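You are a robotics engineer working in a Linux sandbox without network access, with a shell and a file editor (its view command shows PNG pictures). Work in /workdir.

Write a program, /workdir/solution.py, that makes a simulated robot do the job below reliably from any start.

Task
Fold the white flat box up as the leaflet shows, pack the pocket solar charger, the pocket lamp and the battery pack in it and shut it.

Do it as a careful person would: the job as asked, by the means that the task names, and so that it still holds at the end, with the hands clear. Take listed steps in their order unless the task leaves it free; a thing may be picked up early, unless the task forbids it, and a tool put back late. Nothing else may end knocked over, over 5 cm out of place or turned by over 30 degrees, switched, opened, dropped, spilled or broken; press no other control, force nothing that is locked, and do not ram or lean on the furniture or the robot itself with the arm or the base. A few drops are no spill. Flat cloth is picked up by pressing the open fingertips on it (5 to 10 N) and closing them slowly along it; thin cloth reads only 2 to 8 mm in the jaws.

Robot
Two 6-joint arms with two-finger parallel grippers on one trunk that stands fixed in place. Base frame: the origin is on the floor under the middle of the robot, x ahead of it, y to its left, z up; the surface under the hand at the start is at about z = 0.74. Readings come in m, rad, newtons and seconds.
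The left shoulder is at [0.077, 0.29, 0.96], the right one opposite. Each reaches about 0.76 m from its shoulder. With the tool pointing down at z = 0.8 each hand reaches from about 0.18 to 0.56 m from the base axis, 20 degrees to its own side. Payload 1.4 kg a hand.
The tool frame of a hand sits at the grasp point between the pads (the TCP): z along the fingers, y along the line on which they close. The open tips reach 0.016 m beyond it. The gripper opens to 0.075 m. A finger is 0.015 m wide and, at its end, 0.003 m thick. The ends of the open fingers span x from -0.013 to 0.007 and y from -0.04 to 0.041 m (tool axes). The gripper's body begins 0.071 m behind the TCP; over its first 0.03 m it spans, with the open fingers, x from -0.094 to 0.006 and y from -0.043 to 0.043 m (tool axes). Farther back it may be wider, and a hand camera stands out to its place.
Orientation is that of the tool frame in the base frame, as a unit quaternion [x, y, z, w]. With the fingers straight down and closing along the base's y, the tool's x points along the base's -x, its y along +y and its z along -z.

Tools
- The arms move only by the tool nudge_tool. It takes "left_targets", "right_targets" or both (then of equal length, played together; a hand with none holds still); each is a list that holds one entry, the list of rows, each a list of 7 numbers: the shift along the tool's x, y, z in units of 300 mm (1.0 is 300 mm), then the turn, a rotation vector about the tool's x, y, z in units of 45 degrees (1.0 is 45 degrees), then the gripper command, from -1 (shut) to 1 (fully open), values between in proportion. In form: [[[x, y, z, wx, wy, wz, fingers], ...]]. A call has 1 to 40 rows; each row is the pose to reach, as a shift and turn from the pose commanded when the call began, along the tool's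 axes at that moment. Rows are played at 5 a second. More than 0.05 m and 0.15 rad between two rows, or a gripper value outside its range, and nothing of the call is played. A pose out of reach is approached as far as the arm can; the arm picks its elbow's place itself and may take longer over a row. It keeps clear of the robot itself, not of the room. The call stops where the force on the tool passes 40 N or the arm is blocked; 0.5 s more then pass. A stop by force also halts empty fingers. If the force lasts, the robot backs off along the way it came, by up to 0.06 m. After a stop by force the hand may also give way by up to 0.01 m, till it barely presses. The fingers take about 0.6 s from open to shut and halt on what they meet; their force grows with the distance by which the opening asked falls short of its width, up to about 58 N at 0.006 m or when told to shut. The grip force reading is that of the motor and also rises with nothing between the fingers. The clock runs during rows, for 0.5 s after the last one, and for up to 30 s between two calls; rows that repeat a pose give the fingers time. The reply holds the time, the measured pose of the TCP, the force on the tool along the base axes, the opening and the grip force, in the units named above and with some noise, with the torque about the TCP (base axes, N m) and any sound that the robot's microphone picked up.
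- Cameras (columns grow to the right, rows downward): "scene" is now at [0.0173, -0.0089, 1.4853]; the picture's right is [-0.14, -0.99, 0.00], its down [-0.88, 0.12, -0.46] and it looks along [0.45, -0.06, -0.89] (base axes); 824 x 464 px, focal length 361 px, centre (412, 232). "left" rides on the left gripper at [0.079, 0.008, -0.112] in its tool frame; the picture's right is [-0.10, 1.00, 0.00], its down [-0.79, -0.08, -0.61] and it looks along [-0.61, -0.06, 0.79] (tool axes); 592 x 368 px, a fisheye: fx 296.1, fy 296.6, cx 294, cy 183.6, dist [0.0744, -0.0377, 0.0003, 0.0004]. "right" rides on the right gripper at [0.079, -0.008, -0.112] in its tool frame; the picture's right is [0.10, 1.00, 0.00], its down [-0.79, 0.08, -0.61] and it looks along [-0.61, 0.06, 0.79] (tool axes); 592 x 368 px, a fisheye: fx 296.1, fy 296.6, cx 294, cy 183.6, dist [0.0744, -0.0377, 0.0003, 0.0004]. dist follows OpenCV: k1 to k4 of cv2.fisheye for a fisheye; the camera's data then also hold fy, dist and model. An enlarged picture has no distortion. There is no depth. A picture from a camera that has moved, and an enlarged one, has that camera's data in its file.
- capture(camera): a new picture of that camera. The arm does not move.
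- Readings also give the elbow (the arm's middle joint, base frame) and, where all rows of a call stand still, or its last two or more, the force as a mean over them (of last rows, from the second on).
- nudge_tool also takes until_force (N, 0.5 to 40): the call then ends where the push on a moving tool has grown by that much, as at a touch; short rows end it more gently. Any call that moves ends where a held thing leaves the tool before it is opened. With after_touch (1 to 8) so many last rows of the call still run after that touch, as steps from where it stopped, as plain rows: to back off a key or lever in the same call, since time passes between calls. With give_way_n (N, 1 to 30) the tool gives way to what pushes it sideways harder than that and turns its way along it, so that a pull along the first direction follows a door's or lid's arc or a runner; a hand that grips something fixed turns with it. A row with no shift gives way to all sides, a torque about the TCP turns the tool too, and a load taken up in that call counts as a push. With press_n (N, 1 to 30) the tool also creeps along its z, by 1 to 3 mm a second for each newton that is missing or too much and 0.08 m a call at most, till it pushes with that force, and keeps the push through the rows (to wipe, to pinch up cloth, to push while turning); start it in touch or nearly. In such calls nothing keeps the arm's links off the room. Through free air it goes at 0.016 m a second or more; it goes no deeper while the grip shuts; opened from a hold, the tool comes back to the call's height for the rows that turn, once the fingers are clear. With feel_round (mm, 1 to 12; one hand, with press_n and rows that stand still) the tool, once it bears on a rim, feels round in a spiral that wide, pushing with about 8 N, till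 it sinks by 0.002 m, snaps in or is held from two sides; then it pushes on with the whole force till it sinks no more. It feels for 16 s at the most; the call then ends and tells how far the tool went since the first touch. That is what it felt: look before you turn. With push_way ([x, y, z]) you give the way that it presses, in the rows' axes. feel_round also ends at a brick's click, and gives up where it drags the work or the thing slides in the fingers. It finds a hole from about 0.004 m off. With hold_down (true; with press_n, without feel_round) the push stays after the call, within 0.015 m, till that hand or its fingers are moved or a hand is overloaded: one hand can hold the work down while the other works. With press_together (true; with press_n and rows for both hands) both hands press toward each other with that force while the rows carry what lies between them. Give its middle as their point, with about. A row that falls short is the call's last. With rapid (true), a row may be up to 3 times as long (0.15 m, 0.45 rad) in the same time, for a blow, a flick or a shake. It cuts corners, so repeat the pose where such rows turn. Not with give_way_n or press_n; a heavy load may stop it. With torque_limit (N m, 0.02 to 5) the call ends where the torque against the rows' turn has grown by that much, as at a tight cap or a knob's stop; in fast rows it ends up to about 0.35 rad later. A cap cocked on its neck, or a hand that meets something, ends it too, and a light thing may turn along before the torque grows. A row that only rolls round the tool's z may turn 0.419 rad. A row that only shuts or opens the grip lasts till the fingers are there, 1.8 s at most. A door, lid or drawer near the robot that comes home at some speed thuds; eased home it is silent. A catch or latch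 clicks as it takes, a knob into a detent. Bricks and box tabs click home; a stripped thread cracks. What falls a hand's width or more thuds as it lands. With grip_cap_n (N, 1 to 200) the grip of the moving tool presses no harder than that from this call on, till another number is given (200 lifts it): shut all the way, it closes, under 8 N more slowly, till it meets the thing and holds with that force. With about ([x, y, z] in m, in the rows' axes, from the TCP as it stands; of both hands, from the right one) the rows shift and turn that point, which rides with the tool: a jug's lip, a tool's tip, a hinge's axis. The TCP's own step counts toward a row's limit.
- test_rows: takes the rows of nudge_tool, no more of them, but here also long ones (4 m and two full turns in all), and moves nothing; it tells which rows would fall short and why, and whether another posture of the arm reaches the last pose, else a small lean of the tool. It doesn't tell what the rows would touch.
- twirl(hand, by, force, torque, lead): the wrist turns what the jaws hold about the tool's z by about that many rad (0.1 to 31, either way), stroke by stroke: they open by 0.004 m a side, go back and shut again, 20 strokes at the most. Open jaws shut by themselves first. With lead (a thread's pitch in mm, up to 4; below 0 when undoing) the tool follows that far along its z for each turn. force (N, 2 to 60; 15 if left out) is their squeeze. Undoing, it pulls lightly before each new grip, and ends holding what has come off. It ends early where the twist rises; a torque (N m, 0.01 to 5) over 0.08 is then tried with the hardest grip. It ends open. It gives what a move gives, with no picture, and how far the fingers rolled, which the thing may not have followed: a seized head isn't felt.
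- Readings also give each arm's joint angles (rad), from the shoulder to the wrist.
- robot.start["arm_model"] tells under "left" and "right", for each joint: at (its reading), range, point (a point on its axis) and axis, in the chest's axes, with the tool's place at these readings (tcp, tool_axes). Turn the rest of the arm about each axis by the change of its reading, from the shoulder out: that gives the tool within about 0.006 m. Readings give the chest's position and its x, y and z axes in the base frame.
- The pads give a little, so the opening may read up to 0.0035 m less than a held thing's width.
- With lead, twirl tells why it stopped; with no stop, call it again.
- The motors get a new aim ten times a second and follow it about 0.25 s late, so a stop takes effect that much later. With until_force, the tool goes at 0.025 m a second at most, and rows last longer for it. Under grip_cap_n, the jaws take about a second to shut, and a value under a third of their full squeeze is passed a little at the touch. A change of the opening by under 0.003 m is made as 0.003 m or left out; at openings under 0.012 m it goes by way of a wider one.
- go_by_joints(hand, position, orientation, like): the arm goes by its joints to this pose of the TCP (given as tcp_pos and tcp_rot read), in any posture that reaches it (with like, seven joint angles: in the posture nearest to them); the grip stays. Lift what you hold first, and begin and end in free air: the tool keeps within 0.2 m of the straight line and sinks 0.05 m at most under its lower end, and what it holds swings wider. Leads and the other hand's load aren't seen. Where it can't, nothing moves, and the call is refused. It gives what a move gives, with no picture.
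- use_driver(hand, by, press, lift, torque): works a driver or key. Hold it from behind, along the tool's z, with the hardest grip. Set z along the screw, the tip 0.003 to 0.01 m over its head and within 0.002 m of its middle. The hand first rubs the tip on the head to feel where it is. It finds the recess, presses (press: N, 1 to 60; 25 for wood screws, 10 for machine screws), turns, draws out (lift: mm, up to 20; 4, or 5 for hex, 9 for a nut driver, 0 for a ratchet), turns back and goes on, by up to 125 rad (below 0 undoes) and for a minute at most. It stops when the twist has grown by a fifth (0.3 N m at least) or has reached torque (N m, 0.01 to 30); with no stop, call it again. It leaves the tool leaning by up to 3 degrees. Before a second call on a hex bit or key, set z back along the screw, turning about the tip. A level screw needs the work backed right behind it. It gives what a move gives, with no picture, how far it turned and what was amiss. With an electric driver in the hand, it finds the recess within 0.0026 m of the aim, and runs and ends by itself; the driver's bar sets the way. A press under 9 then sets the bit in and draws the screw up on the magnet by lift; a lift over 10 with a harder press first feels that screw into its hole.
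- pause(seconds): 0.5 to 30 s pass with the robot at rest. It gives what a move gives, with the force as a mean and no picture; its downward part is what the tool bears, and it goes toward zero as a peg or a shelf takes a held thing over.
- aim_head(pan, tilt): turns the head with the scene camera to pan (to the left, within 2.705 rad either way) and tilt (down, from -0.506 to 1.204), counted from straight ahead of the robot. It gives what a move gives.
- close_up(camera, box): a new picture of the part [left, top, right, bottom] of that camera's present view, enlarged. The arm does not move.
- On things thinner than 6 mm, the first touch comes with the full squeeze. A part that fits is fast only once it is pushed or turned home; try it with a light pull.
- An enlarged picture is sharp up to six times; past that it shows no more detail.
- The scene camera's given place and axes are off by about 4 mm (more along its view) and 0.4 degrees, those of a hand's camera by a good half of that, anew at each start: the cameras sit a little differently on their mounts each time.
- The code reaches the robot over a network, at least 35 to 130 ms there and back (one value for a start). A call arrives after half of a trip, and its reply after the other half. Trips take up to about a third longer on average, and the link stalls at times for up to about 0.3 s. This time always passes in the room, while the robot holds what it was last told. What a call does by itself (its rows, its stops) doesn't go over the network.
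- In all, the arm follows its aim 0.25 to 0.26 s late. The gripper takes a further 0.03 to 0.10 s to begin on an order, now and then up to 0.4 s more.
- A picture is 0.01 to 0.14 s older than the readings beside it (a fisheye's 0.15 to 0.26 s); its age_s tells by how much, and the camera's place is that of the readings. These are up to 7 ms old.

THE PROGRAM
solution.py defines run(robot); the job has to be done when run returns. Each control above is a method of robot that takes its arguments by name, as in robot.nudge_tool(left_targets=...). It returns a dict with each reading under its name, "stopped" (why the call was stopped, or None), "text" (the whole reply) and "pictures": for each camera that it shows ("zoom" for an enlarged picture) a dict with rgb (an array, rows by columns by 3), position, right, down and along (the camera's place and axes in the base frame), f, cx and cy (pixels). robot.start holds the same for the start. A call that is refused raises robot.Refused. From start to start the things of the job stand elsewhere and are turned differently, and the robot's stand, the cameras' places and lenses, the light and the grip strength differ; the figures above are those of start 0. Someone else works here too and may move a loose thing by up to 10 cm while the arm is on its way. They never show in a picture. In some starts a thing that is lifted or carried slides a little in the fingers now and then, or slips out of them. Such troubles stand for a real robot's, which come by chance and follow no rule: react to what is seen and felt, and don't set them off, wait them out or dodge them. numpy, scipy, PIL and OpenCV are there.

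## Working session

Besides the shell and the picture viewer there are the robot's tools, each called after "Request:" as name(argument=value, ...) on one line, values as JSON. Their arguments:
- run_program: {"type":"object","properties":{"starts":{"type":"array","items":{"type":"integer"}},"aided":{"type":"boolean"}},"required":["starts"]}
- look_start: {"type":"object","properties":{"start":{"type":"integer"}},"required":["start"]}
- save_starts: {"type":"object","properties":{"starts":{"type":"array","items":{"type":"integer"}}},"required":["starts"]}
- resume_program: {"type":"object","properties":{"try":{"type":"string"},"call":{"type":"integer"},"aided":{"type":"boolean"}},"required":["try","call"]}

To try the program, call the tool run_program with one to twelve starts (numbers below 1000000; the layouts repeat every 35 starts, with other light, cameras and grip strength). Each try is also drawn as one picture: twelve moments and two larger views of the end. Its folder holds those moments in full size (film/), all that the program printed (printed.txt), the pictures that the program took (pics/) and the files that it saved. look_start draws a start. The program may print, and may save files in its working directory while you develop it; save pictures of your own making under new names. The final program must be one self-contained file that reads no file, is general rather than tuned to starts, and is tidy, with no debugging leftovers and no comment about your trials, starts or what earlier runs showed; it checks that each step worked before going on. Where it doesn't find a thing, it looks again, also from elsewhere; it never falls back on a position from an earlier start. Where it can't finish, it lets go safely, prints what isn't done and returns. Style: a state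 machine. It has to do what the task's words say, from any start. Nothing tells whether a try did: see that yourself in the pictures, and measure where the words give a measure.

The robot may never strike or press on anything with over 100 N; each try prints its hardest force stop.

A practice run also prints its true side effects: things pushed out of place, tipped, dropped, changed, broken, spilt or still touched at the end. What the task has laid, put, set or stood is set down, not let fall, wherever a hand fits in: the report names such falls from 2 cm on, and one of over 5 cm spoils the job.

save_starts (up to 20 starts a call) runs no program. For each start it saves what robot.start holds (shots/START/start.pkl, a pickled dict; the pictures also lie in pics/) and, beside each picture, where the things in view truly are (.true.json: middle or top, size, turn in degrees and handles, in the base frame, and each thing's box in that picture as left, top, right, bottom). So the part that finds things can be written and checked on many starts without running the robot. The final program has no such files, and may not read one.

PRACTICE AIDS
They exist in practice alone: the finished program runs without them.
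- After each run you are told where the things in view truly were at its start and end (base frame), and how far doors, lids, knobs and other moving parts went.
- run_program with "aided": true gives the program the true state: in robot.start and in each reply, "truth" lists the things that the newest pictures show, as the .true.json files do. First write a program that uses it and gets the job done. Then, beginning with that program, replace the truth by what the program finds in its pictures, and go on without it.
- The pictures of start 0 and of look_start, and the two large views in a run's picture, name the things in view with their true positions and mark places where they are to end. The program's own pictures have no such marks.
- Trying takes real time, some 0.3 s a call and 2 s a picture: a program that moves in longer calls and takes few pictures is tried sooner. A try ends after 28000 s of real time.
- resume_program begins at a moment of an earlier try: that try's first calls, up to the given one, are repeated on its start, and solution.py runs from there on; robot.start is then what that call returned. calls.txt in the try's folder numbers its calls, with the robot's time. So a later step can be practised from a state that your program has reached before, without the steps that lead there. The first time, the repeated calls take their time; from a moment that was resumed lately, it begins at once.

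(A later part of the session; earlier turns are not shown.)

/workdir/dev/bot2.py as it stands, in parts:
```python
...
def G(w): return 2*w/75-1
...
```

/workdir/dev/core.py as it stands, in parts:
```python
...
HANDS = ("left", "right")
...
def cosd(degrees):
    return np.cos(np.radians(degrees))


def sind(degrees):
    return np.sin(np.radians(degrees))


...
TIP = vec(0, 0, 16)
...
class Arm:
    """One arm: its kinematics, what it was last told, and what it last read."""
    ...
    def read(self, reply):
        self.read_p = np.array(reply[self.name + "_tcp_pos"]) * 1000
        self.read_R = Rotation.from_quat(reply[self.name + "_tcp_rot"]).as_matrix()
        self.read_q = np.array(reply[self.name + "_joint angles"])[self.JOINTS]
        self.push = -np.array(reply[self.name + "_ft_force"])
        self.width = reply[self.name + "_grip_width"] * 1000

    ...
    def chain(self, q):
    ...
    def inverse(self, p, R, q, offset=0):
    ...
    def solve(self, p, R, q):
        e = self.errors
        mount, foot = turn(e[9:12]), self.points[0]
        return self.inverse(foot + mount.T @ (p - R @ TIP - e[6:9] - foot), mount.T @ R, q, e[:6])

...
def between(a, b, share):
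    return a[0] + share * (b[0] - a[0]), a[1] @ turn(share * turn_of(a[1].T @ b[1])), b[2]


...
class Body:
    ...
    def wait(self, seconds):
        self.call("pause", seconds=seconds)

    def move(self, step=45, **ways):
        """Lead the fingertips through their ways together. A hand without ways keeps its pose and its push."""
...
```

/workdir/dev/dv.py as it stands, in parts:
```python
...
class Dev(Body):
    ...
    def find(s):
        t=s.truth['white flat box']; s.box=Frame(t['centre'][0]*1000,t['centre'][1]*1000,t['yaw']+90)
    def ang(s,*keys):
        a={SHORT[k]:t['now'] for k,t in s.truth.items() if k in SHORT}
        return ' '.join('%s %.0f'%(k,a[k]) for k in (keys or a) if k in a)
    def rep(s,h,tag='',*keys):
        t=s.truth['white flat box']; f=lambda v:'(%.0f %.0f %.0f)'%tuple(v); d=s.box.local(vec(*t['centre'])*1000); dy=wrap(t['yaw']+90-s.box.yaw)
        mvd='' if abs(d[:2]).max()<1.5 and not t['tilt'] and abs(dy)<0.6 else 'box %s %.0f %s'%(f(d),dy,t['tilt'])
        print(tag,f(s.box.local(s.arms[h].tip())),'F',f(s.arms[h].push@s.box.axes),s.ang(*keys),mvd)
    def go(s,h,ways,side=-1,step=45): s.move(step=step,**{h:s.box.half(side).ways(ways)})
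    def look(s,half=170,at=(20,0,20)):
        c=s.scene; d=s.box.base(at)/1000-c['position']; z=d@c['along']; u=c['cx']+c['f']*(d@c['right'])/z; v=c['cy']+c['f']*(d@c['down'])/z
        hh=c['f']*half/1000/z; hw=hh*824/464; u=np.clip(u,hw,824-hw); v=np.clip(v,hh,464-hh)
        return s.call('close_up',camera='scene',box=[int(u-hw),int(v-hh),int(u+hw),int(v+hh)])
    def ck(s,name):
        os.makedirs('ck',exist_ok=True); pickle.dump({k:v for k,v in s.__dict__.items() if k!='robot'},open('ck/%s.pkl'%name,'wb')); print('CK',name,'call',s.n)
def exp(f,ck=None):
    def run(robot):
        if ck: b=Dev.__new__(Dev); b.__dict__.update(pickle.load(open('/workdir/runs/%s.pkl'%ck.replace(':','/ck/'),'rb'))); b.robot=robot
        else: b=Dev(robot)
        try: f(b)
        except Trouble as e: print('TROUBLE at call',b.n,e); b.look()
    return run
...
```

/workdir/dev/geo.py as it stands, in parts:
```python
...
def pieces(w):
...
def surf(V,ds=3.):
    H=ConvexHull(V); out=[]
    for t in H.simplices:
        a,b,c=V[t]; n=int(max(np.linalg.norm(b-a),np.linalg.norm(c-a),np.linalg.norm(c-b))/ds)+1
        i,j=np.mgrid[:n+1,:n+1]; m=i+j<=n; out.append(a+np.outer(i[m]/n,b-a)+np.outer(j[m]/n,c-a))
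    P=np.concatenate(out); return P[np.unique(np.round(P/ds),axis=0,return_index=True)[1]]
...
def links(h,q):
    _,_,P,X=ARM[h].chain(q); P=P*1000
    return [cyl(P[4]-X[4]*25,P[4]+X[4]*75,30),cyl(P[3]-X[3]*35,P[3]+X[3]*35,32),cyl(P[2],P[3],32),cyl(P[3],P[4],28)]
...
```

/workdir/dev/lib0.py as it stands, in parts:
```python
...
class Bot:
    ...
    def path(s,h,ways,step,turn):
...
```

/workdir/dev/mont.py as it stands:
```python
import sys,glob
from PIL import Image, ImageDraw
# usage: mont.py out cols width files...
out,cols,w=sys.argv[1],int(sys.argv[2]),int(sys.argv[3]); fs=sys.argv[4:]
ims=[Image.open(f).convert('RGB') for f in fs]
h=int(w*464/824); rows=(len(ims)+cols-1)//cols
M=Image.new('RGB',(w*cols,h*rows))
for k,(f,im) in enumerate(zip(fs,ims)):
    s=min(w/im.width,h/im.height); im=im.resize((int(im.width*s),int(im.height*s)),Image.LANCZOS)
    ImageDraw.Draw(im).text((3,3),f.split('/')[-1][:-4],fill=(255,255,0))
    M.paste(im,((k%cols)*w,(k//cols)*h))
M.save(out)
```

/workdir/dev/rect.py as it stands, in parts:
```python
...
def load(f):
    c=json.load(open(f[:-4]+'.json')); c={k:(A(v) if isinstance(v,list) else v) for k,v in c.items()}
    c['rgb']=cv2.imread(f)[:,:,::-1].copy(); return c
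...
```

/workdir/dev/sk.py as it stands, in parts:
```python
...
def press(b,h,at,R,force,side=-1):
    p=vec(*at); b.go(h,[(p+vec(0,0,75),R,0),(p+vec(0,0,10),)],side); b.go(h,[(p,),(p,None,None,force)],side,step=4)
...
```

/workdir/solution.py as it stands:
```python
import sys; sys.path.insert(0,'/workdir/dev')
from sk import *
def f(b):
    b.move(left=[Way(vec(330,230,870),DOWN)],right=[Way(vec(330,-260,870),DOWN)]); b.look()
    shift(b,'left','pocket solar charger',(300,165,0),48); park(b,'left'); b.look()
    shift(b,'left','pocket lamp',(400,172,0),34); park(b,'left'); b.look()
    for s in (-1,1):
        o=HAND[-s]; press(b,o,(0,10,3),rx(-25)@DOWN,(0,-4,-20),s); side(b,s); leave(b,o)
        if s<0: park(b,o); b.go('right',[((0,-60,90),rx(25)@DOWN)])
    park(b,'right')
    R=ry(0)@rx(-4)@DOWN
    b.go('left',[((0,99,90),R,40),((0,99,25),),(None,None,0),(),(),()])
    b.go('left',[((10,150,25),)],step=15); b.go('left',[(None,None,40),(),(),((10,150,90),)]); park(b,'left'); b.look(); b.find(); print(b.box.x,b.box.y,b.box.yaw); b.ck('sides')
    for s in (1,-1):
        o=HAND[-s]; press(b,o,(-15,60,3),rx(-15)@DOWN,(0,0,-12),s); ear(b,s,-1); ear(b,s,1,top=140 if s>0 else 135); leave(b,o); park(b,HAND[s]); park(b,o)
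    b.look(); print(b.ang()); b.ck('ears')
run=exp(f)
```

```bash
cd /workdir; cat > dev/e20.py <<'E'
import sys; sys.path.insert(0,'/workdir/dev')
from sk import *
W=lambda lean:ry(-lean)@rx(30)@rz(90)@DOWN
def f(b):
    b.find(); h='right'; K=('fw','wt','iw','rfe','rs'); go=lambda w,**kw:b.go(h,w,**kw); v=-22; push=11
    press(b,'left',(35,0,3),ry(15)@rx(-30)@rz(-75)@DOWN,(-4,0,-20))
    R=W(5)
    go([((-162,v,100),R,0),((-162,v,12),)])
    go([((-162,v,2),R,0,(0,0,-2)),((-153,v,2),R,0,(1,0,-3)),((-151,v,2),R,0,(5,0,-4)),((-149,v,2),R,0,(push,0,-3))],step=4); b.rep(h,'edge',*K)
    lift=lambda z:((-53-np.sqrt(94**2-z*z),v,z+3),R,0,(push,0,2))
    go([lift(z) for z in (2,5,9,14,20,26,32)]); b.rep(h,'lift',*K); z=32
    for i in range(3):
        m=b.arms[h].tip()[2]-TABLE
        if m>44: break
        z+=1+0.4*(50-m); go([lift(z)]); b.rep(h,'lift',*K)
    R=W(22)
    go([(),((-170,v,45),),((-168,v,10),R)]); b.rep(h,'off',*K)
    go([((-163,v,3),R,0,(0,0,-1)),((-140,v,3),R,0,(1,0,-1)),((-132,v,25),R,0,(1,0,2))],step=6); b.rep(h,'scoop',*K)
    def arc(a,f=3,r=78):
        n=vec(sind(a),0,cosd(a)); return (vec(-56.5-r*cosd(a),v,1.5+r*sind(a))-n*4,R,0,n*f)
    go([arc(a) for a in (35,50,65,80,90)],step=15); b.rep(h,'up',*K); b.look(); b.ck('up')
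    go([arc(100,7)],step=8); b.rep(h,'more',*K)
    def top(a,f=8,r=31):
        n=vec(cosd(a),0,-sind(a)); return (vec(-55+r*sind(a),v,50+r*cosd(a))-n*4,W(22-a/4),0,n*f)
    for a in (30,50,70,90,110): go([top(a)],step=8); b.rep(h,a,*K)
    b.look(); b.wait(5); go([((-30,v,80),W(0))]); b.rep(h,'off',*K); b.look(); b.ck('over')
run=exp(f,'026_start63:ears')
E
cp dev/e20.py solution.py
```

```text
(no output)
```

Request:
resume_program(try="026_start63", call=75, aided=true)

```text
start 63: the program ran to its end; ended at 196 s after 5 calls; force stops 0; side effects: pk box is still touched; picture: runs/027_start63/film.png
truly, at the start (base frame, m): white flat box middle [0.378, -0.088, 0.741], turned -90.0 degrees; pocket solar charger middle [0.356, 0.105, 0.748], turned 56.0 degrees; white flat box inside top [0.38, -0.088, 0.743], turned -90.0 degrees; pocket lamp middle [0.453, 0.107, 0.749], turned -126.0 degrees; battery pack middle [0.548, 0.113, 0.749], turned -26.0 degrees; white flat box front wall middle [0.299, -0.088, 0.741], turned to -0.0 degrees (shut 90.0, open 0.0); white flat box wall top middle [0.273, -0.088, 0.741], turned to -0.0 degrees (shut 90.0, open 0.0); white flat box inner wall middle [0.248, -0.088, 0.741], turned to -0.0 degrees (shut 90.0, open 0.0); white flat box right front ear middle [0.297, -0.207, 0.741], turned to -0.0 degrees (shut 90.0, open 0.0); white flat box right side middle [0.378, -0.207, 0.741], turned to 0.0 degrees (shut 90.0, open 0.0); white flat box left front ear middle [0.297, 0.031, 0.741], turned to -0.0 degrees (shut 90.0, open 0.0); white flat box back wall middle [0.458, -0.088, 0.741], turned to -0.0 degrees (shut 90.0, open 0.0); white flat box left side middle [0.378, 0.031, 0.741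], turned to 0.0 degrees (shut 90.0, open 0.0); white flat box right back ear middle [0.457, -0.207, 0.741], turned to 0.0 degrees (shut 90.0, open 0.0); white flat box left back ear middle [0.457, 0.031, 0.741], turned to 0.0 degrees (shut 90.0, open 0.0); white flat box lid middle [0.532, -0.088, 0.741], turned to -0.0 degrees (shut 90.0, open 0.0)
truly, at the end (base frame, m): white flat box middle [0.385, -0.045, 0.741], turned -91.0 degrees; pocket solar charger middle [0.299, 0.162, 0.748], turned 90.0 degrees; white flat box inside top [0.387, -0.045, 0.743], turned -91.0 degrees; pocket lamp middle [0.399, 0.168, 0.749], turned -90.0 degrees; battery pack middle [0.548, 0.12, 0.749], turned -25.0 degrees; white flat box back wall middle [0.464, -0.047, 0.741], turned to 0.1 degrees (shut 90.0, open 0.0); white flat box inner wall middle [0.255, -0.043, 0.742], turned to -0.0 degrees (shut 90.0, open 0.0); white flat box left back ear middle [0.446, 0.029, 0.767], turned to 76.7 degrees (shut 90.0, open 0.0); white flat box wall top middle [0.28, -0.043, 0.742], turned to 0.0 degrees (shut 90.0, open 0.0); white flat box right back ear middle [0.444, -0.122, 0.767], turned to 74.8 degrees (shut 90.0, open 0.0); white flat box left side middle [0.387, 0.055, 0.764], turned to 80.9 degrees (shut 90.0, open 0.0); white flat box front wall middle [0.306, -0.044, 0.742], turned to 0.1 degrees (shut 90.0, open 0.0); white flat box right side middle [0.383, -0.145, 0.764], turned to 82.1 degrees (shut 90.0, open 0.0); white flat box left front ear middle [0.327, 0.028, 0.768], turned to 77.8 degrees (shut 90.0, open 0.0); white flat box right front ear middle [0.325, -0.116, 0.768], turned to 78.0 degrees (shut 90.0, open 0.0); white flat box lid middle [0.538, -0.048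, 0.742], turned to -0.0 degrees (shut 90.0, open 0.0)
truly, parts that move: white flat box front wall turns from 90 (shut) to 0 (open) degrees: -0 at the start, -0 to 0.1 on the way, 0.1 at the end; white flat box wall top turns from 90 (shut) to 0 (open) degrees: -0 at the start, -0 to -0 on the way, 0 at the end; white flat box inner wall turns from 90 (shut) to 0 (open) degrees: -0 at the start, -0 to -0 on the way, -0 at the end; white flat box right front ear turns from 90 (shut) to 0 (open) degrees: -0 at the start, -26.9 to 134.4 on the way, 78 at the end; white flat box right side turns from 90 (shut) to 0 (open) degrees: 0 at the start, 0 to 145.8 on the way, 82.1 at the end; white flat box left front ear turns from 90 (shut) to 0 (open) degrees: -0 at the start, -21.7 to 134 on the way, 77.8 at the end; white flat box back wall turns from 90 (shut) to 0 (open) degrees: -0 at the start, -0 to 0.1 on the way, 0.1 at the end; white flat box left side turns from 90 (shut) to 0 (open) degrees: 0 at the start, 0 to 143.9 on the way, 80.9 at the end
TROUBLE at call 79 , approached as far as the arm can: row 3 (row 3: the arm would meet the robot's body; short by 0.004 m and 0.0 rad)
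```

```bash
cd /workdir; python3 - <<'E'
s=open('dev/e20.py').read()
s=s.replace("""    press(b,'left',(35""","""    go([((0,-100,90),rx(4)@DOWN,30),((0,-100,25),),(None,None,0),(),(),()]); go([((25,-90,25),)],step=12); go([(None,None,30),(),(),((25,-90,90),)]); b.look(); b.find(); print(b.box.x,b.box.y,b.box.yaw,b.ang())
    press(b,'left',(35""")
open('dev/e20.py','w').write(s)
E
cp dev/e20.py solution.py
```

```text
(no output)
```

Request:
resume_program(try="026_start63", call=75, aided=true)

```text
start 63: the program ran to its end; ended at 207 s after 11 calls; force stops 0; side effects: pk box is still touched; picture: runs/028_start63/film.png
truly, at the start (base frame, m): white flat box middle [0.378, -0.088, 0.741], turned -90.0 degrees; pocket solar charger middle [0.356, 0.105, 0.748], turned 56.0 degrees; white flat box inside top [0.38, -0.088, 0.743], turned -90.0 degrees; pocket lamp middle [0.453, 0.107, 0.749], turned -126.0 degrees; battery pack middle [0.548, 0.113, 0.749], turned -26.0 degrees; white flat box front wall middle [0.299, -0.088, 0.741], turned to -0.0 degrees (shut 90.0, open 0.0); white flat box wall top middle [0.273, -0.088, 0.741], turned to -0.0 degrees (shut 90.0, open 0.0); white flat box inner wall middle [0.248, -0.088, 0.741], turned to -0.0 degrees (shut 90.0, open 0.0); white flat box right front ear middle [0.297, -0.207, 0.741], turned to -0.0 degrees (shut 90.0, open 0.0); white flat box right side middle [0.378, -0.207, 0.741], turned to 0.0 degrees (shut 90.0, open 0.0); white flat box left front ear middle [0.297, 0.031, 0.741], turned to -0.0 degrees (shut 90.0, open 0.0); white flat box back wall middle [0.458, -0.088, 0.741], turned to -0.0 degrees (shut 90.0, open 0.0); white flat box left side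 middle [0.378, 0.031, 0.741], turned to 0.0 degrees (shut 90.0, open 0.0); white flat box right back ear middle [0.457, -0.207, 0.741], turned to 0.0 degrees (shut 90.0, open 0.0); white flat box left back ear middle [0.457, 0.031, 0.741], turned to 0.0 degrees (shut 90.0, open 0.0); white flat box lid middle [0.532, -0.088, 0.741], turned to -0.0 degrees (shut 90.0, open 0.0)
truly, at the end (base frame, m): white flat box middle [0.407, -0.038, 0.741], turned -91.0 degrees; pocket solar charger middle [0.299, 0.162, 0.748], turned 90.0 degrees; white flat box inside top [0.409, -0.038, 0.743], turned -91.0 degrees; pocket lamp middle [0.399, 0.168, 0.749], turned -90.0 degrees; battery pack middle [0.549, 0.126, 0.749], turned -21.0 degrees; white flat box back wall middle [0.486, -0.039, 0.741], turned to 0.1 degrees (shut 90.0, open 0.0); white flat box inner wall middle [0.276, -0.036, 0.742], turned to -0.5 degrees (shut 90.0, open 0.0); white flat box left back ear middle [0.467, 0.037, 0.767], turned to 76.6 degrees (shut 90.0, open 0.0); white flat box wall top middle [0.302, -0.036, 0.742], turned to -0.5 degrees (shut 90.0, open 0.0); white flat box right back ear middle [0.466, -0.113, 0.765], turned to 74.7 degrees (shut 90.0, open 0.0); white flat box left side middle [0.409, 0.062, 0.764], turned to 80.9 degrees (shut 90.0, open 0.0); white flat box front wall middle [0.328, -0.037, 0.742], turned to 0.5 degrees (shut 90.0, open 0.0); white flat box right side middle [0.405, -0.136, 0.764], turned to 86.0 degrees (shut 90.0, open 0.0); white flat box left front ear middle [0.349, 0.036, 0.768], turned to 77.7 degrees (shut 90.0, open 0.0); white flat box lid middle [0.56, -0.041, 0.742], turned to -0.0 degrees (shut 90.0, open 0.0); white flat box right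 front ear middle [0.347, -0.107, 0.766], turned to 78.0 degrees (shut 90.0, open 0.0)
truly, parts that move: white flat box front wall turns from 90 (shut) to 0 (open) degrees: -0 at the start, -0 to 0.5 on the way, 0.5 at the end; white flat box wall top turns from 90 (shut) to 0 (open) degrees: -0 at the start, -0.5 to -0 on the way, -0.5 at the end; white flat box inner wall turns from 90 (shut) to 0 (open) degrees: -0 at the start, -0.5 to -0 on the way, -0.5 at the end; white flat box right front ear turns from 90 (shut) to 0 (open) degrees: -0 at the start, -0 to 78 on the way, 78 at the end; white flat box right side turns from 90 (shut) to 0 (open) degrees: 0 at the start, 0 to 86.9 on the way, 86 at the end; white flat box left front ear turns from 90 (shut) to 0 (open) degrees: -0 at the start, -0 to 77.8 on the way, 77.7 at the end; white flat box back wall turns from 90 (shut) to 0 (open) degrees: -0 at the start, -0 to 1.5 on the way, 0.1 at the end; white flat box left side turns from 90 (shut) to 0 (open) degrees: 0 at the start, 0 to 80.9 on the way, 80.9 at the end
407.0 -38.0 -1.0 fw 0 wt 0 iw -0 rfe 78 rs 86 lfe 78 bw 0 ls 81 rbe 75 lbe 77 lid 0 rw 0 lw 0
edge (-147 -28 1) F (12 1 -2) fw -0 wt 0 iw -0 rfe 78 rs 86 
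lift (-66 2 76) F (1 -1 2) fw 0 wt -0 iw -0 rfe 78 rs 86 
TROUBLE at call 85 , approached as far as the arm can: row 7 (row 7: the arm would meet the robot's body; short by 0.01 m and 0.087 rad)
```

```bash
cd /workdir; ls runs/028_start63/film; python3 dev/mont.py pics/a.png 2 700 runs/028_start63/film/0[48]*.png runs/028_start63/film/1[01]*.png
```

```text
00_186s.png
01_186s.png
02_186s.png
03_197s.png
04_197s.png
05_197s.png
06_197s.png
07_197s.png
08_197s.png
09_207s.png
10_207s.png
11_207s.png
```

View /workdir/pics/a.png

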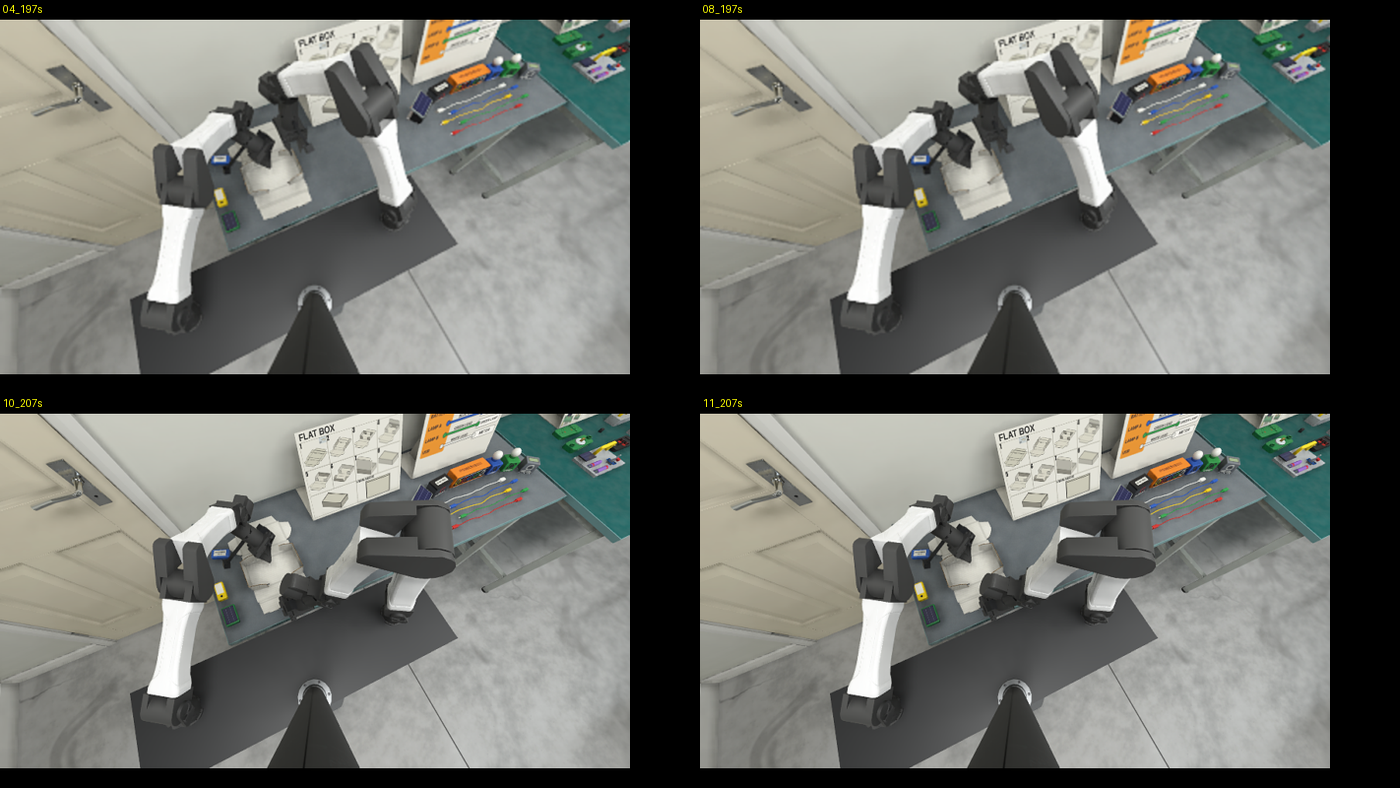

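```bash
cd /workdir; cat > dev/e21.py <<'E'
import sys; sys.path.insert(0,'/workdir/dev')
from sk import *
W=lambda lean,roll=30:ry(-lean)@rx(roll)@rz(90)@DOWN
def f(b):
    b.find(); h='right'; K=('fw','wt','iw','rfe','rs'); go=lambda w,**kw:b.go(h,w,**kw); v=-15; push=11
    go([((0,-100,90),rx(4)@DOWN,30),((0,-100,25),),(None,None,0),(),(),()]); go([((25,-90,25),)],step=12); go([(None,None,30),(),(),((25,-90,90),)]); b.look(); b.find(); print(b.box.x,b.box.y,b.box.yaw,b.ang())
    press(b,'left',(35,0,3),ry(15)@rx(-30)@rz(-75)@DOWN,(-4,0,-20))
    R=W(5,0)
    go([((-162,v,100),R,0),((-162,v,12),)]); b.ck('start')
    go([((-162,v,-1),R,0,(0,0,-2)),((-153,v,-1),R,0,(1,0,-3)),((-151,v,-1),R,0,(5,0,-4)),((-149,v,-1),R,0,(push,0,-3))],step=4); b.rep(h,'edge',*K)
    lift=lambda z,f,g=0,R=R:((-55-np.sqrt(94**2-z*z),v,z),R,0,(f,0,g))
    go([lift(z,push,2) for z in (2,5,9,14)]); b.rep(h,'lift',*K)
    go([lift(20,10,1),lift(28,9,1)]); b.rep(h,'lift',*K)
    go([lift(36,8,1),lift(46,6,1,W(10,0))]); b.rep(h,'lift',*K)
    go([lift(56,5,1,W(15,0)),lift(66,4,0,W(20,0))]); b.rep(h,'lift',*K)
    def arc(a,f=3,r=78,R=W(22)):
        n=vec(sind(a),0,cosd(a)); return (vec(-56.5-r*cosd(a),v,1.5+r*sind(a))-n*4,R,0,n*f)
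    go([arc(60,r=82,R=W(22,10)),arc(75),arc(90)],step=15); b.rep(h,'up',*K); b.look(); b.ck('up')
    go([arc(100,7)],step=8); b.rep(h,'more',*K)
    def top(a,f=8,r=31):
        n=vec(cosd(a),0,-sind(a)); return (vec(-55+r*sind(a),v,50+r*cosd(a))-n*4,W(22-a/4),0,n*f)
    for a in (30,50,70,90,110): go([top(a)],step=8); b.rep(h,a,*K)
    b.look(); b.wait(5); go([((-30,v,80),W(0))]); b.rep(h,'off',*K); b.look(); b.ck('over')
run=exp(f,'026_start63:ears')
E
cp dev/e21.py solution.py
```

```text
(no output)
```

Request:
resume_program(try="026_start63", call=75, aided=true)

```text
start 63: the program ran to its end; ended at 200 s after 8 calls; force stops 0; side effects: pk box is still touched; picture: runs/029_start63/film.png
truly, at the start (base frame, m): white flat box middle [0.378, -0.088, 0.741], turned -90.0 degrees; pocket solar charger middle [0.356, 0.105, 0.748], turned 56.0 degrees; white flat box inside top [0.38, -0.088, 0.743], turned -90.0 degrees; pocket lamp middle [0.453, 0.107, 0.749], turned -126.0 degrees; battery pack middle [0.548, 0.113, 0.749], turned -26.0 degrees; white flat box front wall middle [0.299, -0.088, 0.741], turned to -0.0 degrees (shut 90.0, open 0.0); white flat box wall top middle [0.273, -0.088, 0.741], turned to -0.0 degrees (shut 90.0, open 0.0); white flat box inner wall middle [0.248, -0.088, 0.741], turned to -0.0 degrees (shut 90.0, open 0.0); white flat box right front ear middle [0.297, -0.207, 0.741], turned to -0.0 degrees (shut 90.0, open 0.0); white flat box right side middle [0.378, -0.207, 0.741], turned to 0.0 degrees (shut 90.0, open 0.0); white flat box left front ear middle [0.297, 0.031, 0.741], turned to -0.0 degrees (shut 90.0, open 0.0); white flat box back wall middle [0.458, -0.088, 0.741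], turned to -0.0 degrees (shut 90.0, open 0.0); white flat box left side middle [0.378, 0.031, 0.741], turned to 0.0 degrees (shut 90.0, open 0.0); white flat box right back ear middle [0.457, -0.207, 0.741], turned to 0.0 degrees (shut 90.0, open 0.0); white flat box left back ear middle [0.457, 0.031, 0.741], turned to 0.0 degrees (shut 90.0, open 0.0); white flat box lid middle [0.532, -0.088, 0.741], turned to -0.0 degrees (shut 90.0, open 0.0)
truly, at the end (base frame, m): white flat box middle [0.403, -0.04, 0.741], turned -91.0 degrees; pocket solar charger middle [0.299, 0.162, 0.748], turned 90.0 degrees; white flat box inside top [0.405, -0.04, 0.743], turned -91.0 degrees; pocket lamp middle [0.399, 0.168, 0.749], turned -90.0 degrees; battery pack middle [0.549, 0.125, 0.749], turned -21.0 degrees; white flat box back wall middle [0.482, -0.041, 0.741], turned to 0.1 degrees (shut 90.0, open 0.0); white flat box left back ear middle [0.463, 0.035, 0.767], turned to 76.6 degrees (shut 90.0, open 0.0); white flat box right back ear middle [0.461, -0.114, 0.765], turned to 74.7 degrees (shut 90.0, open 0.0); white flat box left side middle [0.405, 0.061, 0.764], turned to 80.9 degrees (shut 90.0, open 0.0); white flat box right front ear middle [0.342, -0.109, 0.766], turned to 78.0 degrees (shut 90.0, open 0.0); white flat box right side middle [0.401, -0.138, 0.764], turned to 86.0 degrees (shut 90.0, open 0.0); white flat box left front ear middle [0.345, 0.034, 0.768], turned to 77.7 degrees (shut 90.0, open 0.0); white flat box front wall middle [0.324, -0.038, 0.742], turned to 0.1 degrees (shut 90.0, open 0.0); white flat box lid middle [0.556, -0.042, 0.742], turned to -0.0 degrees (shut 90.0, open 0.0); white flat box wall top middle [0.298, -0.037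, 0.742], turned to 0.0 degrees (shut 90.0, open 0.0); white flat box inner wall middle [0.272, -0.037, 0.742], turned to -0.0 degrees (shut 90.0, open 0.0)
truly, parts that move: white flat box front wall turns from 90 (shut) to 0 (open) degrees: -0 at the start, -0 to 0.1 on the way, 0.1 at the end; white flat box wall top turns from 90 (shut) to 0 (open) degrees: -0 at the start, -0 to -0 on the way, 0 at the end; white flat box inner wall turns from 90 (shut) to 0 (open) degrees: -0 at the start, -0 to -0 on the way, -0 at the end; white flat box right front ear turns from 90 (shut) to 0 (open) degrees: -0 at the start, -0 to 78 on the way, 78 at the end; white flat box right side turns from 90 (shut) to 0 (open) degrees: 0 at the start, 0 to 86.9 on the way, 86 at the end; white flat box left front ear turns from 90 (shut) to 0 (open) degrees: -0 at the start, -0 to 77.8 on the way, 77.7 at the end; white flat box back wall turns from 90 (shut) to 0 (open) degrees: -0 at the start, -0.1 to 1.5 on the way, 0.1 at the end; white flat box left side turns from 90 (shut) to 0 (open) degrees: 0 at the start, 0 to 80.9 on the way, 80.9 at the end
403.0 -40.0 -1.0 fw 0 wt 0 iw -0 rfe 78 rs 86 lfe 78 bw -0 ls 81 rbe 75 lbe 77 lid 0 rw 0 lw 0
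TROUBLE at call 82 , approached as far as the arm can: row 9 (row 9: the arm would meet the other arm; short by 0.009 m and 0.07 rad)
```

```bash
cd /workdir; python3 - <<'E'
s=open('dev/e21.py').read()
s=s.replace("""    press(b,'left',(35""","""    go([((-162,v,100),W(5,0),0)]); press(b,'left',(35""").replace("go([((-162,v,100),R,0),((-162,v,12),)])","go([((-162,v,12),)])").replace("(25,-90,25)","(33,-88,25)").replace("(25,-90,90)","(33,-88,90)")
open('dev/e21.py','w').write(s)
E
cp dev/e21.py solution.py
```

```text
(no output)
```

Request:
resume_program(try="026_start63", call=75, aided=true)

```text
start 63: the program ran to its end; ended at 198 s after 7 calls; force stops 0; side effects: none; picture: runs/030_start63/film.png
truly, at the start (base frame, m): white flat box middle [0.378, -0.088, 0.741], turned -90.0 degrees; pocket solar charger middle [0.356, 0.105, 0.748], turned 56.0 degrees; white flat box inside top [0.38, -0.088, 0.743], turned -90.0 degrees; pocket lamp middle [0.453, 0.107, 0.749], turned -126.0 degrees; battery pack middle [0.548, 0.113, 0.749], turned -26.0 degrees; white flat box front wall middle [0.299, -0.088, 0.741], turned to -0.0 degrees (shut 90.0, open 0.0); white flat box wall top middle [0.273, -0.088, 0.741], turned to -0.0 degrees (shut 90.0, open 0.0); white flat box inner wall middle [0.248, -0.088, 0.741], turned to -0.0 degrees (shut 90.0, open 0.0); white flat box right front ear middle [0.297, -0.207, 0.741], turned to -0.0 degrees (shut 90.0, open 0.0); white flat box right side middle [0.378, -0.207, 0.741], turned to 0.0 degrees (shut 90.0, open 0.0); white flat box left front ear middle [0.297, 0.031, 0.741], turned to -0.0 degrees (shut 90.0, open 0.0); white flat box back wall middle [0.458, -0.088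, 0.741], turned to -0.0 degrees (shut 90.0, open 0.0); white flat box left side middle [0.378, 0.031, 0.741], turned to 0.0 degrees (shut 90.0, open 0.0); white flat box right back ear middle [0.457, -0.207, 0.741], turned to 0.0 degrees (shut 90.0, open 0.0); white flat box left back ear middle [0.457, 0.031, 0.741], turned to 0.0 degrees (shut 90.0, open 0.0); white flat box lid middle [0.532, -0.088, 0.741], turned to -0.0 degrees (shut 90.0, open 0.0)
truly, at the end (base frame, m): white flat box middle [0.415, -0.036, 0.741], turned -91.0 degrees; pocket solar charger middle [0.299, 0.162, 0.748], turned 90.0 degrees; white flat box inside top [0.417, -0.036, 0.743], turned -91.0 degrees; pocket lamp middle [0.399, 0.168, 0.749], turned -90.0 degrees; battery pack middle [0.549, 0.124, 0.749], turned -22.0 degrees; white flat box left back ear middle [0.476, 0.039, 0.768], turned to 76.6 degrees (shut 90.0, open 0.0); white flat box back wall middle [0.495, -0.037, 0.741], turned to 0.0 degrees (shut 90.0, open 0.0); white flat box right back ear middle [0.474, -0.11, 0.766], turned to 74.7 degrees (shut 90.0, open 0.0); white flat box left side middle [0.417, 0.064, 0.764], turned to 80.9 degrees (shut 90.0, open 0.0); white flat box left front ear middle [0.357, 0.037, 0.768], turned to 77.7 degrees (shut 90.0, open 0.0); white flat box right side middle [0.414, -0.134, 0.764], turned to 86.1 degrees (shut 90.0, open 0.0); white flat box inner wall middle [0.285, -0.034, 0.742], turned to -0.0 degrees (shut 90.0, open 0.0); white flat box right front ear middle [0.355, -0.105, 0.766], turned to 78.0 degrees (shut 90.0, open 0.0); white flat box front wall middle [0.336, -0.035, 0.742], turned to 0.1 degrees (shut 90.0, open 0.0); white flat box wall top middle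 [0.31, -0.035, 0.742], turned to 0.0 degrees (shut 90.0, open 0.0); white flat box lid middle [0.569, -0.038, 0.742], turned to 0.0 degrees (shut 90.0, open 0.0)
truly, parts that move: white flat box front wall turns from 90 (shut) to 0 (open) degrees: -0 at the start, -0 to 0.1 on the way, 0.1 at the end; white flat box wall top turns from 90 (shut) to 0 (open) degrees: -0 at the start, -0 to -0 on the way, 0 at the end; white flat box inner wall turns from 90 (shut) to 0 (open) degrees: -0 at the start, -0 to -0 on the way, -0 at the end; white flat box right front ear turns from 90 (shut) to 0 (open) degrees: -0 at the start, -0 to 78 on the way, 78 at the end; white flat box right side turns from 90 (shut) to 0 (open) degrees: 0 at the start, 0 to 86.5 on the way, 86.1 at the end; white flat box left front ear turns from 90 (shut) to 0 (open) degrees: -0 at the start, -0 to 77.8 on the way, 77.7 at the end; white flat box back wall turns from 90 (shut) to 0 (open) degrees: -0 at the start, -0 to 1.1 on the way, 0 at the end; white flat box left side turns from 90 (shut) to 0 (open) degrees: 0 at the start, 0 to 80.9 on the way, 80.9 at the end
415.0 -36.0 -1.0 fw 0 wt 0 iw -0 rfe 78 rs 86 lfe 78 bw 0 ls 81 rbe 75 lbe 77 lid 0 rw 0 lw 0
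TROUBLE at call 81 , approached as far as the arm can: row 12 (row 12: the arm would meet the other arm; short by 0.007 m and 0.0 rad)
```

```bash
cd /workdir; cat > dev/e22.py <<'E'
import sys; sys.path.insert(0,'/workdir/dev')
from sk import *
def f(b):
    rng=np.random.default_rng(0); L,Rr=b.arms['left'],b.arms['right']; out=[]
    def ray(p,R):
        arm=Rr; P,S=arm.told; q,miss=arm.solve(p,R,arm.q)
        if miss>1: return
        at,RR=arm.chain(q)[:2]; n=20
        rows=[between((P,S,0),(at,RR,0),k/n) for k in range(1,n+1)]
        r=b.robot.test_rows(right_targets=[arm.rows(rows)]); out.append((L.read_q.copy(),arm.read_q.copy(),rows,r['text']))
    for lp,lR in [((450,-36,850),ry(15)@rx(-30)@rz(-75)@DOWN),((380,0,850),DOWN),((330,30,850),rx(-30)@DOWN),((330,330,900),DOWN)]:
        b.move(left=[Way(vec(*lp),lR)]); b.wait(.5)
        for i in range(70):
            R=rx(rng.uniform(-10,45))@ry(rng.uniform(-35,25))@rz(rng.uniform(-30,110))@DOWN
            p=vec(rng.uniform(230,520),rng.uniform(-60,80),rng.uniform(745,860)) if lp[1]<100 else vec(rng.uniform(130,220),rng.uniform(-200,50),rng.uniform(745,860))
            ray(p,R)
    pickle.dump(out,open('rays.pkl','wb'))
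    for o in out[:3]: print(o[3][:500])
run=exp(f,'026_start63:ears')
E
cp dev/e22.py solution.py
```

```text
(no output)
```

Request:
resume_program(try="026_start63", call=75, aided=true)

```text
start 63: the program ran to its end; ended at 209 s after 251 calls; force stops 0; side effects: none; picture: runs/031_start63/film.png
truly, at the start (base frame, m): white flat box middle [0.378, -0.088, 0.741], turned -90.0 degrees; pocket solar charger middle [0.356, 0.105, 0.748], turned 56.0 degrees; white flat box inside top [0.38, -0.088, 0.743], turned -90.0 degrees; pocket lamp middle [0.453, 0.107, 0.749], turned -126.0 degrees; battery pack middle [0.548, 0.113, 0.749], turned -26.0 degrees; white flat box front wall middle [0.299, -0.088, 0.741], turned to -0.0 degrees (shut 90.0, open 0.0); white flat box wall top middle [0.273, -0.088, 0.741], turned to -0.0 degrees (shut 90.0, open 0.0); white flat box inner wall middle [0.248, -0.088, 0.741], turned to -0.0 degrees (shut 90.0, open 0.0); white flat box right front ear middle [0.297, -0.207, 0.741], turned to -0.0 degrees (shut 90.0, open 0.0); white flat box right side middle [0.378, -0.207, 0.741], turned to 0.0 degrees (shut 90.0, open 0.0); white flat box left front ear middle [0.297, 0.031, 0.741], turned to -0.0 degrees (shut 90.0, open 0.0); white flat box back wall middle [0.458, -0.088, 0.741], turned to -0.0 degrees (shut 90.0, open 0.0); white flat box left side middle [0.378, 0.031, 0.741], turned to 0.0 degrees (shut 90.0, open 0.0); white flat box right back ear middle [0.457, -0.207, 0.741], turned to 0.0 degrees (shut 90.0, open 0.0); white flat box left back ear middle [0.457, 0.031, 0.741], turned to 0.0 degrees (shut 90.0, open 0.0); white flat box lid middle [0.532, -0.088, 0.741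], turned to -0.0 degrees (shut 90.0, open 0.0)
truly, at the end (base frame, m): white flat box middle [0.385, -0.045, 0.741], turned -91.0 degrees; pocket solar charger middle [0.299, 0.162, 0.748], turned 90.0 degrees; white flat box inside top [0.387, -0.045, 0.743], turned -91.0 degrees; pocket lamp middle [0.399, 0.168, 0.749], turned -90.0 degrees; battery pack middle [0.548, 0.12, 0.749], turned -25.0 degrees; white flat box right side middle [0.383, -0.145, 0.764], turned to 82.1 degrees (shut 90.0, open 0.0); white flat box right front ear middle [0.325, -0.116, 0.768], turned to 78.0 degrees (shut 90.0, open 0.0); white flat box right back ear middle [0.444, -0.122, 0.767], turned to 74.8 degrees (shut 90.0, open 0.0); white flat box front wall middle [0.306, -0.044, 0.742], turned to 0.1 degrees (shut 90.0, open 0.0); white flat box wall top middle [0.28, -0.043, 0.742], turned to 0.0 degrees (shut 90.0, open 0.0); white flat box inner wall middle [0.255, -0.043, 0.742], turned to -0.0 degrees (shut 90.0, open 0.0); white flat box right lid wing middle [0.539, -0.156, 0.742], turned to 0.0 degrees (shut 90.0, open 0.0); white flat box back wall middle [0.465, -0.047, 0.742], turned to 0.0 degrees (shut 90.0, open 0.0); white flat box left front ear middle [0.327, 0.028, 0.768], turned to 77.8 degrees (shut 90.0, open 0.0); white flat box left side middle [0.387, 0.055, 0.764], turned to 80.9 degrees (shut 90.0, open 0.0); white flat box lid middle [0.539, -0.048, 0.742], turned to -0.0 degrees (shut 90.0, open 0.0)
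truly, parts that move: white flat box front wall turns from 90 (shut) to 0 (open) degrees: -0 at the start, -0 to 0.1 on the way, 0.1 at the end; white flat box wall top turns from 90 (shut) to 0 (open) degrees: -0 at the start, -0 to -0 on the way, 0 at the end; white flat box inner wall turns from 90 (shut) to 0 (open) degrees: -0 at the start, -0 to -0 on the way, -0 at the end; white flat box right front ear turns from 90 (shut) to 0 (open) degrees: -0 at the start, -0 to 78 on the way, 78 at the end; white flat box right side turns from 90 (shut) to 0 (open) degrees: 0 at the start, 0 to 82.1 on the way, 82.1 at the end; white flat box left front ear turns from 90 (shut) to 0 (open) degrees: -0 at the start, -0 to 77.8 on the way, 77.8 at the end; white flat box back wall turns from 90 (shut) to 0 (open) degrees: -0 at the start, -0 to -0 on the way, 0 at the end; white flat box left side turns from 90 (shut) to 0 (open) degrees: 0 at the start, 0 to 80.9 on the way, 80.9 at the end
every row is in reach
every row is in reach
every row is in reach
```

```bash
cd /workdir; cat > dev/rays.py <<'E'
import sys; sys.path.insert(0,'/workdir/dev')
from dv import *
import geo as G
D=pickle.load(open('runs/031_start63/rays.pkl','rb'))
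ST=pickle.load(open('shots/28/start.pkl','rb')); A={h:Arm(h,ST) for h in HANDS}
bad=[d for d in D if 'every row' not in d[3]]; print(len(D),len(bad)); print(bad[0][3][:700]); print(bad[-1][3][:500])
def parts(h,q):
    p,R,P,X=A[h].chain(q); tip=p+R@TIP; pc=G.pieces(0); T=lambda V:V@R.T+tip
    S={'fing':np.concatenate([G.surf(T(V),6) for V in pc[:6]]),'body':G.surf(T(pc[6]),6),'motor':G.surf(T(pc[7]),6),'cam':np.concatenate([G.surf(T(V),6) for V in pc[8:]])}
    for n,V in zip(('j5','j4','fore','w'),G.links(h,q)): S[n]=G.surf(V,8)
    return S
for ql,qr,rows,t in bad:
    m=re.search(r'row (\d+): the arm would meet ([a-z\' ]+); short by ([\d.]+) m',t)
    if not m: continue
    k=int(m.group(1)); q=qr
    for r in rows[:k]: q0=q; q,_=A['right'].inverse(r[0],r[1],q)
    s=min(1,float(m.group(3))*1000/np.linalg.norm(rows[1][0]-rows[0][0])); q=q+s*(q0-q); Rp=parts('right',q)
    if 'other' in m.group(2):
        Lp=parts('left',ql); d=sorted((G.cKDTree(a).query(b)[0].min(),n,o) for n,a in Lp.items() for o,b in Rp.items()); print('arm',k,m.group(3),[(round(x),n,o) for x,n,o in d[:3]])
    else: print('body',k,m.group(3),{n:(int(a[a[:,0].argmin()][0]),int(a[a[:,0].argmin()][2])) for n,a in Rp.items() if a[:,0].min()<200})
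E
python3 dev/rays.py > /tmp/o.txt; head -4 /tmp/o.txt; grep ^arm /tmp/o.txt | awk 'NR%2' | head -36; grep ^body /tmp/o.txt | awk 'NR%3==0' | head -20
```

```text
243 150
right hand would fall short: row 12, 13, 14, 15, 16, 17, 18, 19, 20 (row 12: the arm would meet the other arm; short by 0.013 m and 0.07 rad; no clear posture reaches the last pose from here; it does with the tool turned by [-0.227, -0.401, -0.244] rad about the base axes)
right hand would fall short: row 17, 18, 19, 20 (row 17: the arm would meet the robot's body; short by 0.008 m and 0.035 rad; no clear posture reaches the last pose from here)
arm 12 0.013 [(0, 'fing', 'body'), (1, 'body', 'body'), (1, 'fing', 'fing')]
arm 12 0.013 [(0, 'fing', 'body'), (1, 'body', 'body'), (1, 'fing', 'fing')]
arm 10 0.007 [(30, 'body', 'j5'), (34, 'fing', 'j5'), (43, 'fing', 'body')]
arm 8 0.019 [(31, 'body', 'j5'), (34, 'fing', 'j5'), (37, 'body', 'w')]
arm 17 0.007 [(10, 'fore', 'j4'), (21, 'fore', 'w'), (23, 'body', 'j5')]
arm 11 0.006 [(26, 'body', 'j5'), (29, 'fing', 'body'), (32, 'fing', 'fing')]
arm 13 0.01 [(14, 'fing', 'fing'), (18, 'fing', 'body'), (24, 'body', 'j5')]
arm 14 0.005 [(8, 'body', 'j5'), (19, 'fing', 'j5'), (21, 'fing', 'body')]
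arm 13 0.006 [(1, 'fing', 'body'), (2, 'body', 'j5'), (2, 'fing', 'j5')]
arm 12 0.014 [(1, 'fing', 'fing'), (2, 'fing', 'body'), (5, 'body', 'j5')]
arm 12 0.008 [(29, 'body', 'j5'), (34, 'fing', 'body'), (34, 'fing', 'j5')]
arm 19 0.015 [(1, 'fing', 'body'), (1, 'fing', 'fing'), (1, 'fing', 'motor')]
arm 17 0.014 [(2, 'fing', 'body'), (3, 'fing', 'j5'), (5, 'body', 'j5')]
arm 9 0.009 [(2, 'body', 'j5'), (8, 'fing', 'j5'), (12, 'fing', 'body')]
arm 13 0.014 [(2, 'fing', 'body'), (2, 'body', 'j5'), (3, 'fing', 'j5')]
arm 15 0.018 [(0, 'fing', 'motor'), (0, 'fing', 'fing'), (1, 'fing', 'body')]
arm 16 0.014 [(1, 'j5', 'j4'), (3, 'j5', 'w'), (10, 'body', 'body')]
arm 8 0.013 [(11, 'body', 'body'), (21, 'fing', 'body'), (21, 'body', 'fing')]
arm 11 0.006 [(3, 'body', 'body'), (8, 'body', 'fing'), (12, 'fing', 'body')]
arm 9 0.005 [(20, 'j5', 'j5'), (29, 'j5', 'w'), (31, 'body', 'body')]
arm 8 0.004 [(26, 'j5', 'j5'), (31, 'body', 'body'), (37, 'j5', 'w')]
arm 12 0.015 [(9, 'body', 'body'), (16, 'fing', 'body'), (24, 'body', 'fing')]
arm 11 0.011 [(17, 'body', 'body'), (21, 'body', 'fing'), (27, 'j5', 'j5')]
arm 8 0.012 [(29, 'j5', 'j5'), (35, 'w', 'j5'), (39, 'j5', 'w')]
arm 11 0.01 [(24, 'body', 'body'), (29, 'j5', 'j5'), (31, 'w', 'j5')]
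arm 10 0.016 [(0, 'body', 'body'), (1, 'fing', 'body'), (3, 'fing', 'fing')]
arm 10 0.017 [(11, 'fing', 'body'), (16, 'fing', 'fing'), (16, 'cam', 'j5')]
arm 13 0.01 [(12, 'body', 'body'), (17, 'body', 'fing'), (22, 'fing', 'fing')]
arm 12 0.011 [(1, 'fing', 'fing'), (1, 'body', 'body'), (1, 'fing', 'body')]
arm 8 0.009 [(21, 'body', 'body'), (28, 'j5', 'j5'), (29, 'fing', 'body')]
arm 14 0.011 [(1, 'body', 'fing'), (1, 'fing', 'fing'), (2, 'body', 'body')]
arm 18 0.009 [(7, 'j5', 'j4'), (12, 'j5', 'w'), (18, 'j5', 'j5')]
arm 9 0.018 [(21, 'body', 'body'), (28, 'j5', 'j5'), (30, 'fing', 'body')]
arm 11 0.013 [(20, 'body', 'body'), (27, 'fing', 'body'), (29, 'j5', 'j5')]
arm 8 0.02 [(19, 'j5', 'j5'), (27, 'j5', 'w'), (45, 'w', 'j5')]
arm 14 0.018 [(1, 'fing', 'fing'), (2, 'fing', 'body'), (12, 'body', 'body')]
arm 13 0.015 [(1, 'fing', 'body'), (1, 'fing', 'fing'), (2, 'j5', 'j5')]
body 17 0.012 {'fing': (195, 862), 'body': (183, 878), 'motor': (196, 949), 'cam': (127, 878), 'j5': (174, 965), 'j4': (152, 1043), 'fore': (60, 1212), 'w': (175, 1026)}
body 15 0.015 {'fing': (172, 875), 'body': (164, 895), 'motor': (182, 957), 'cam': (87, 905), 'j5': (163, 979), 'j4': (144, 1051), 'fore': (7, 1201), 'w': (167, 1032)}
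body 17 0.007 {'fing': (163, 925), 'body': (162, 944), 'motor': (180, 1003), 'cam': (71, 977), 'j5': (164, 1010), 'j4': (155, 1085), 'fore': (20, 1202), 'w': (177, 1082)}
body 18 0.009 {'fing': (163, 919), 'body': (158, 940), 'motor': (192, 954), 'cam': (146, 954), 'j5': (191, 1020), 'j4': (186, 1092), 'fore': (59, 1211)}
body 20 0.014 {'fing': (150, 901), 'body': (140, 917), 'motor': (164, 987), 'cam': (100, 933), 'j5': (151, 1003), 'j4': (139, 1083), 'fore': (68, 1209), 'w': (156, 1075)}
body 20 0.014 {'cam': (139, 880), 'fore': (121, 1197)}
body 15 0.011 {'body': (197, 857), 'motor': (192, 932), 'cam': (99, 879), 'j5': (168, 950), 'j4': (134, 1020), 'fore': (27, 1210), 'w': (161, 1009)}
body 17 0.008 {'fing': (165, 854), 'body': (157, 869), 'motor': (167, 941), 'cam': (76, 888), 'j5': (150, 967), 'j4': (142, 1034), 'fore': (77, 1203), 'w': (161, 1031)}
body 16 0.011 {'fing': (190, 865), 'body': (182, 881), 'motor': (180, 944), 'cam': (89, 880), 'j5': (158, 965), 'j4': (138, 1042), 'fore': (48, 1214), 'w': (160, 1026)}
body 19 0.006 {'fing': (173, 779), 'body': (176, 876), 'cam': (152, 899), 'fore': (123, 1196)}
body 11 0.014 {'fing': (180, 937), 'body': (168, 952), 'motor': (172, 1023), 'cam': (100, 951), 'j5': (148, 1044), 'j4': (122, 1109), 'fore': (-34, 1185), 'w': (147, 1097)}
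body 17 0.004 {'fing': (155, 915), 'body': (151, 927), 'motor': (181, 1000), 'cam': (79, 997), 'j5': (169, 1022), 'j4': (162, 1090), 'fore': (-32, 1178), 'w': (178, 1071)}
body 19 0.004 {'fing': (152, 926), 'body': (152, 950), 'motor': (184, 960), 'cam': (156, 945), 'j5': (198, 1022), 'j4': (195, 1089), 'fore': (74, 1205)}
body 14 0.009 {'fing': (155, 881), 'body': (146, 890), 'motor': (154, 969), 'cam': (71, 920), 'j5': (134, 990), 'j4': (128, 1061), 'fore': (53, 1212), 'w': (147, 1063)}
body 13 0.01 {'fing': (168, 940), 'body': (161, 950), 'motor': (180, 1026), 'cam': (95, 986), 'j5': (161, 1054), 'j4': (150, 1116), 'fore': (1, 1204), 'w': (173, 1111)}
body 17 0.008 {'fing': (173, 867), 'body': (170, 874), 'cam': (98, 945), 'j5': (196, 956), 'fore': (43, 1203)}
```

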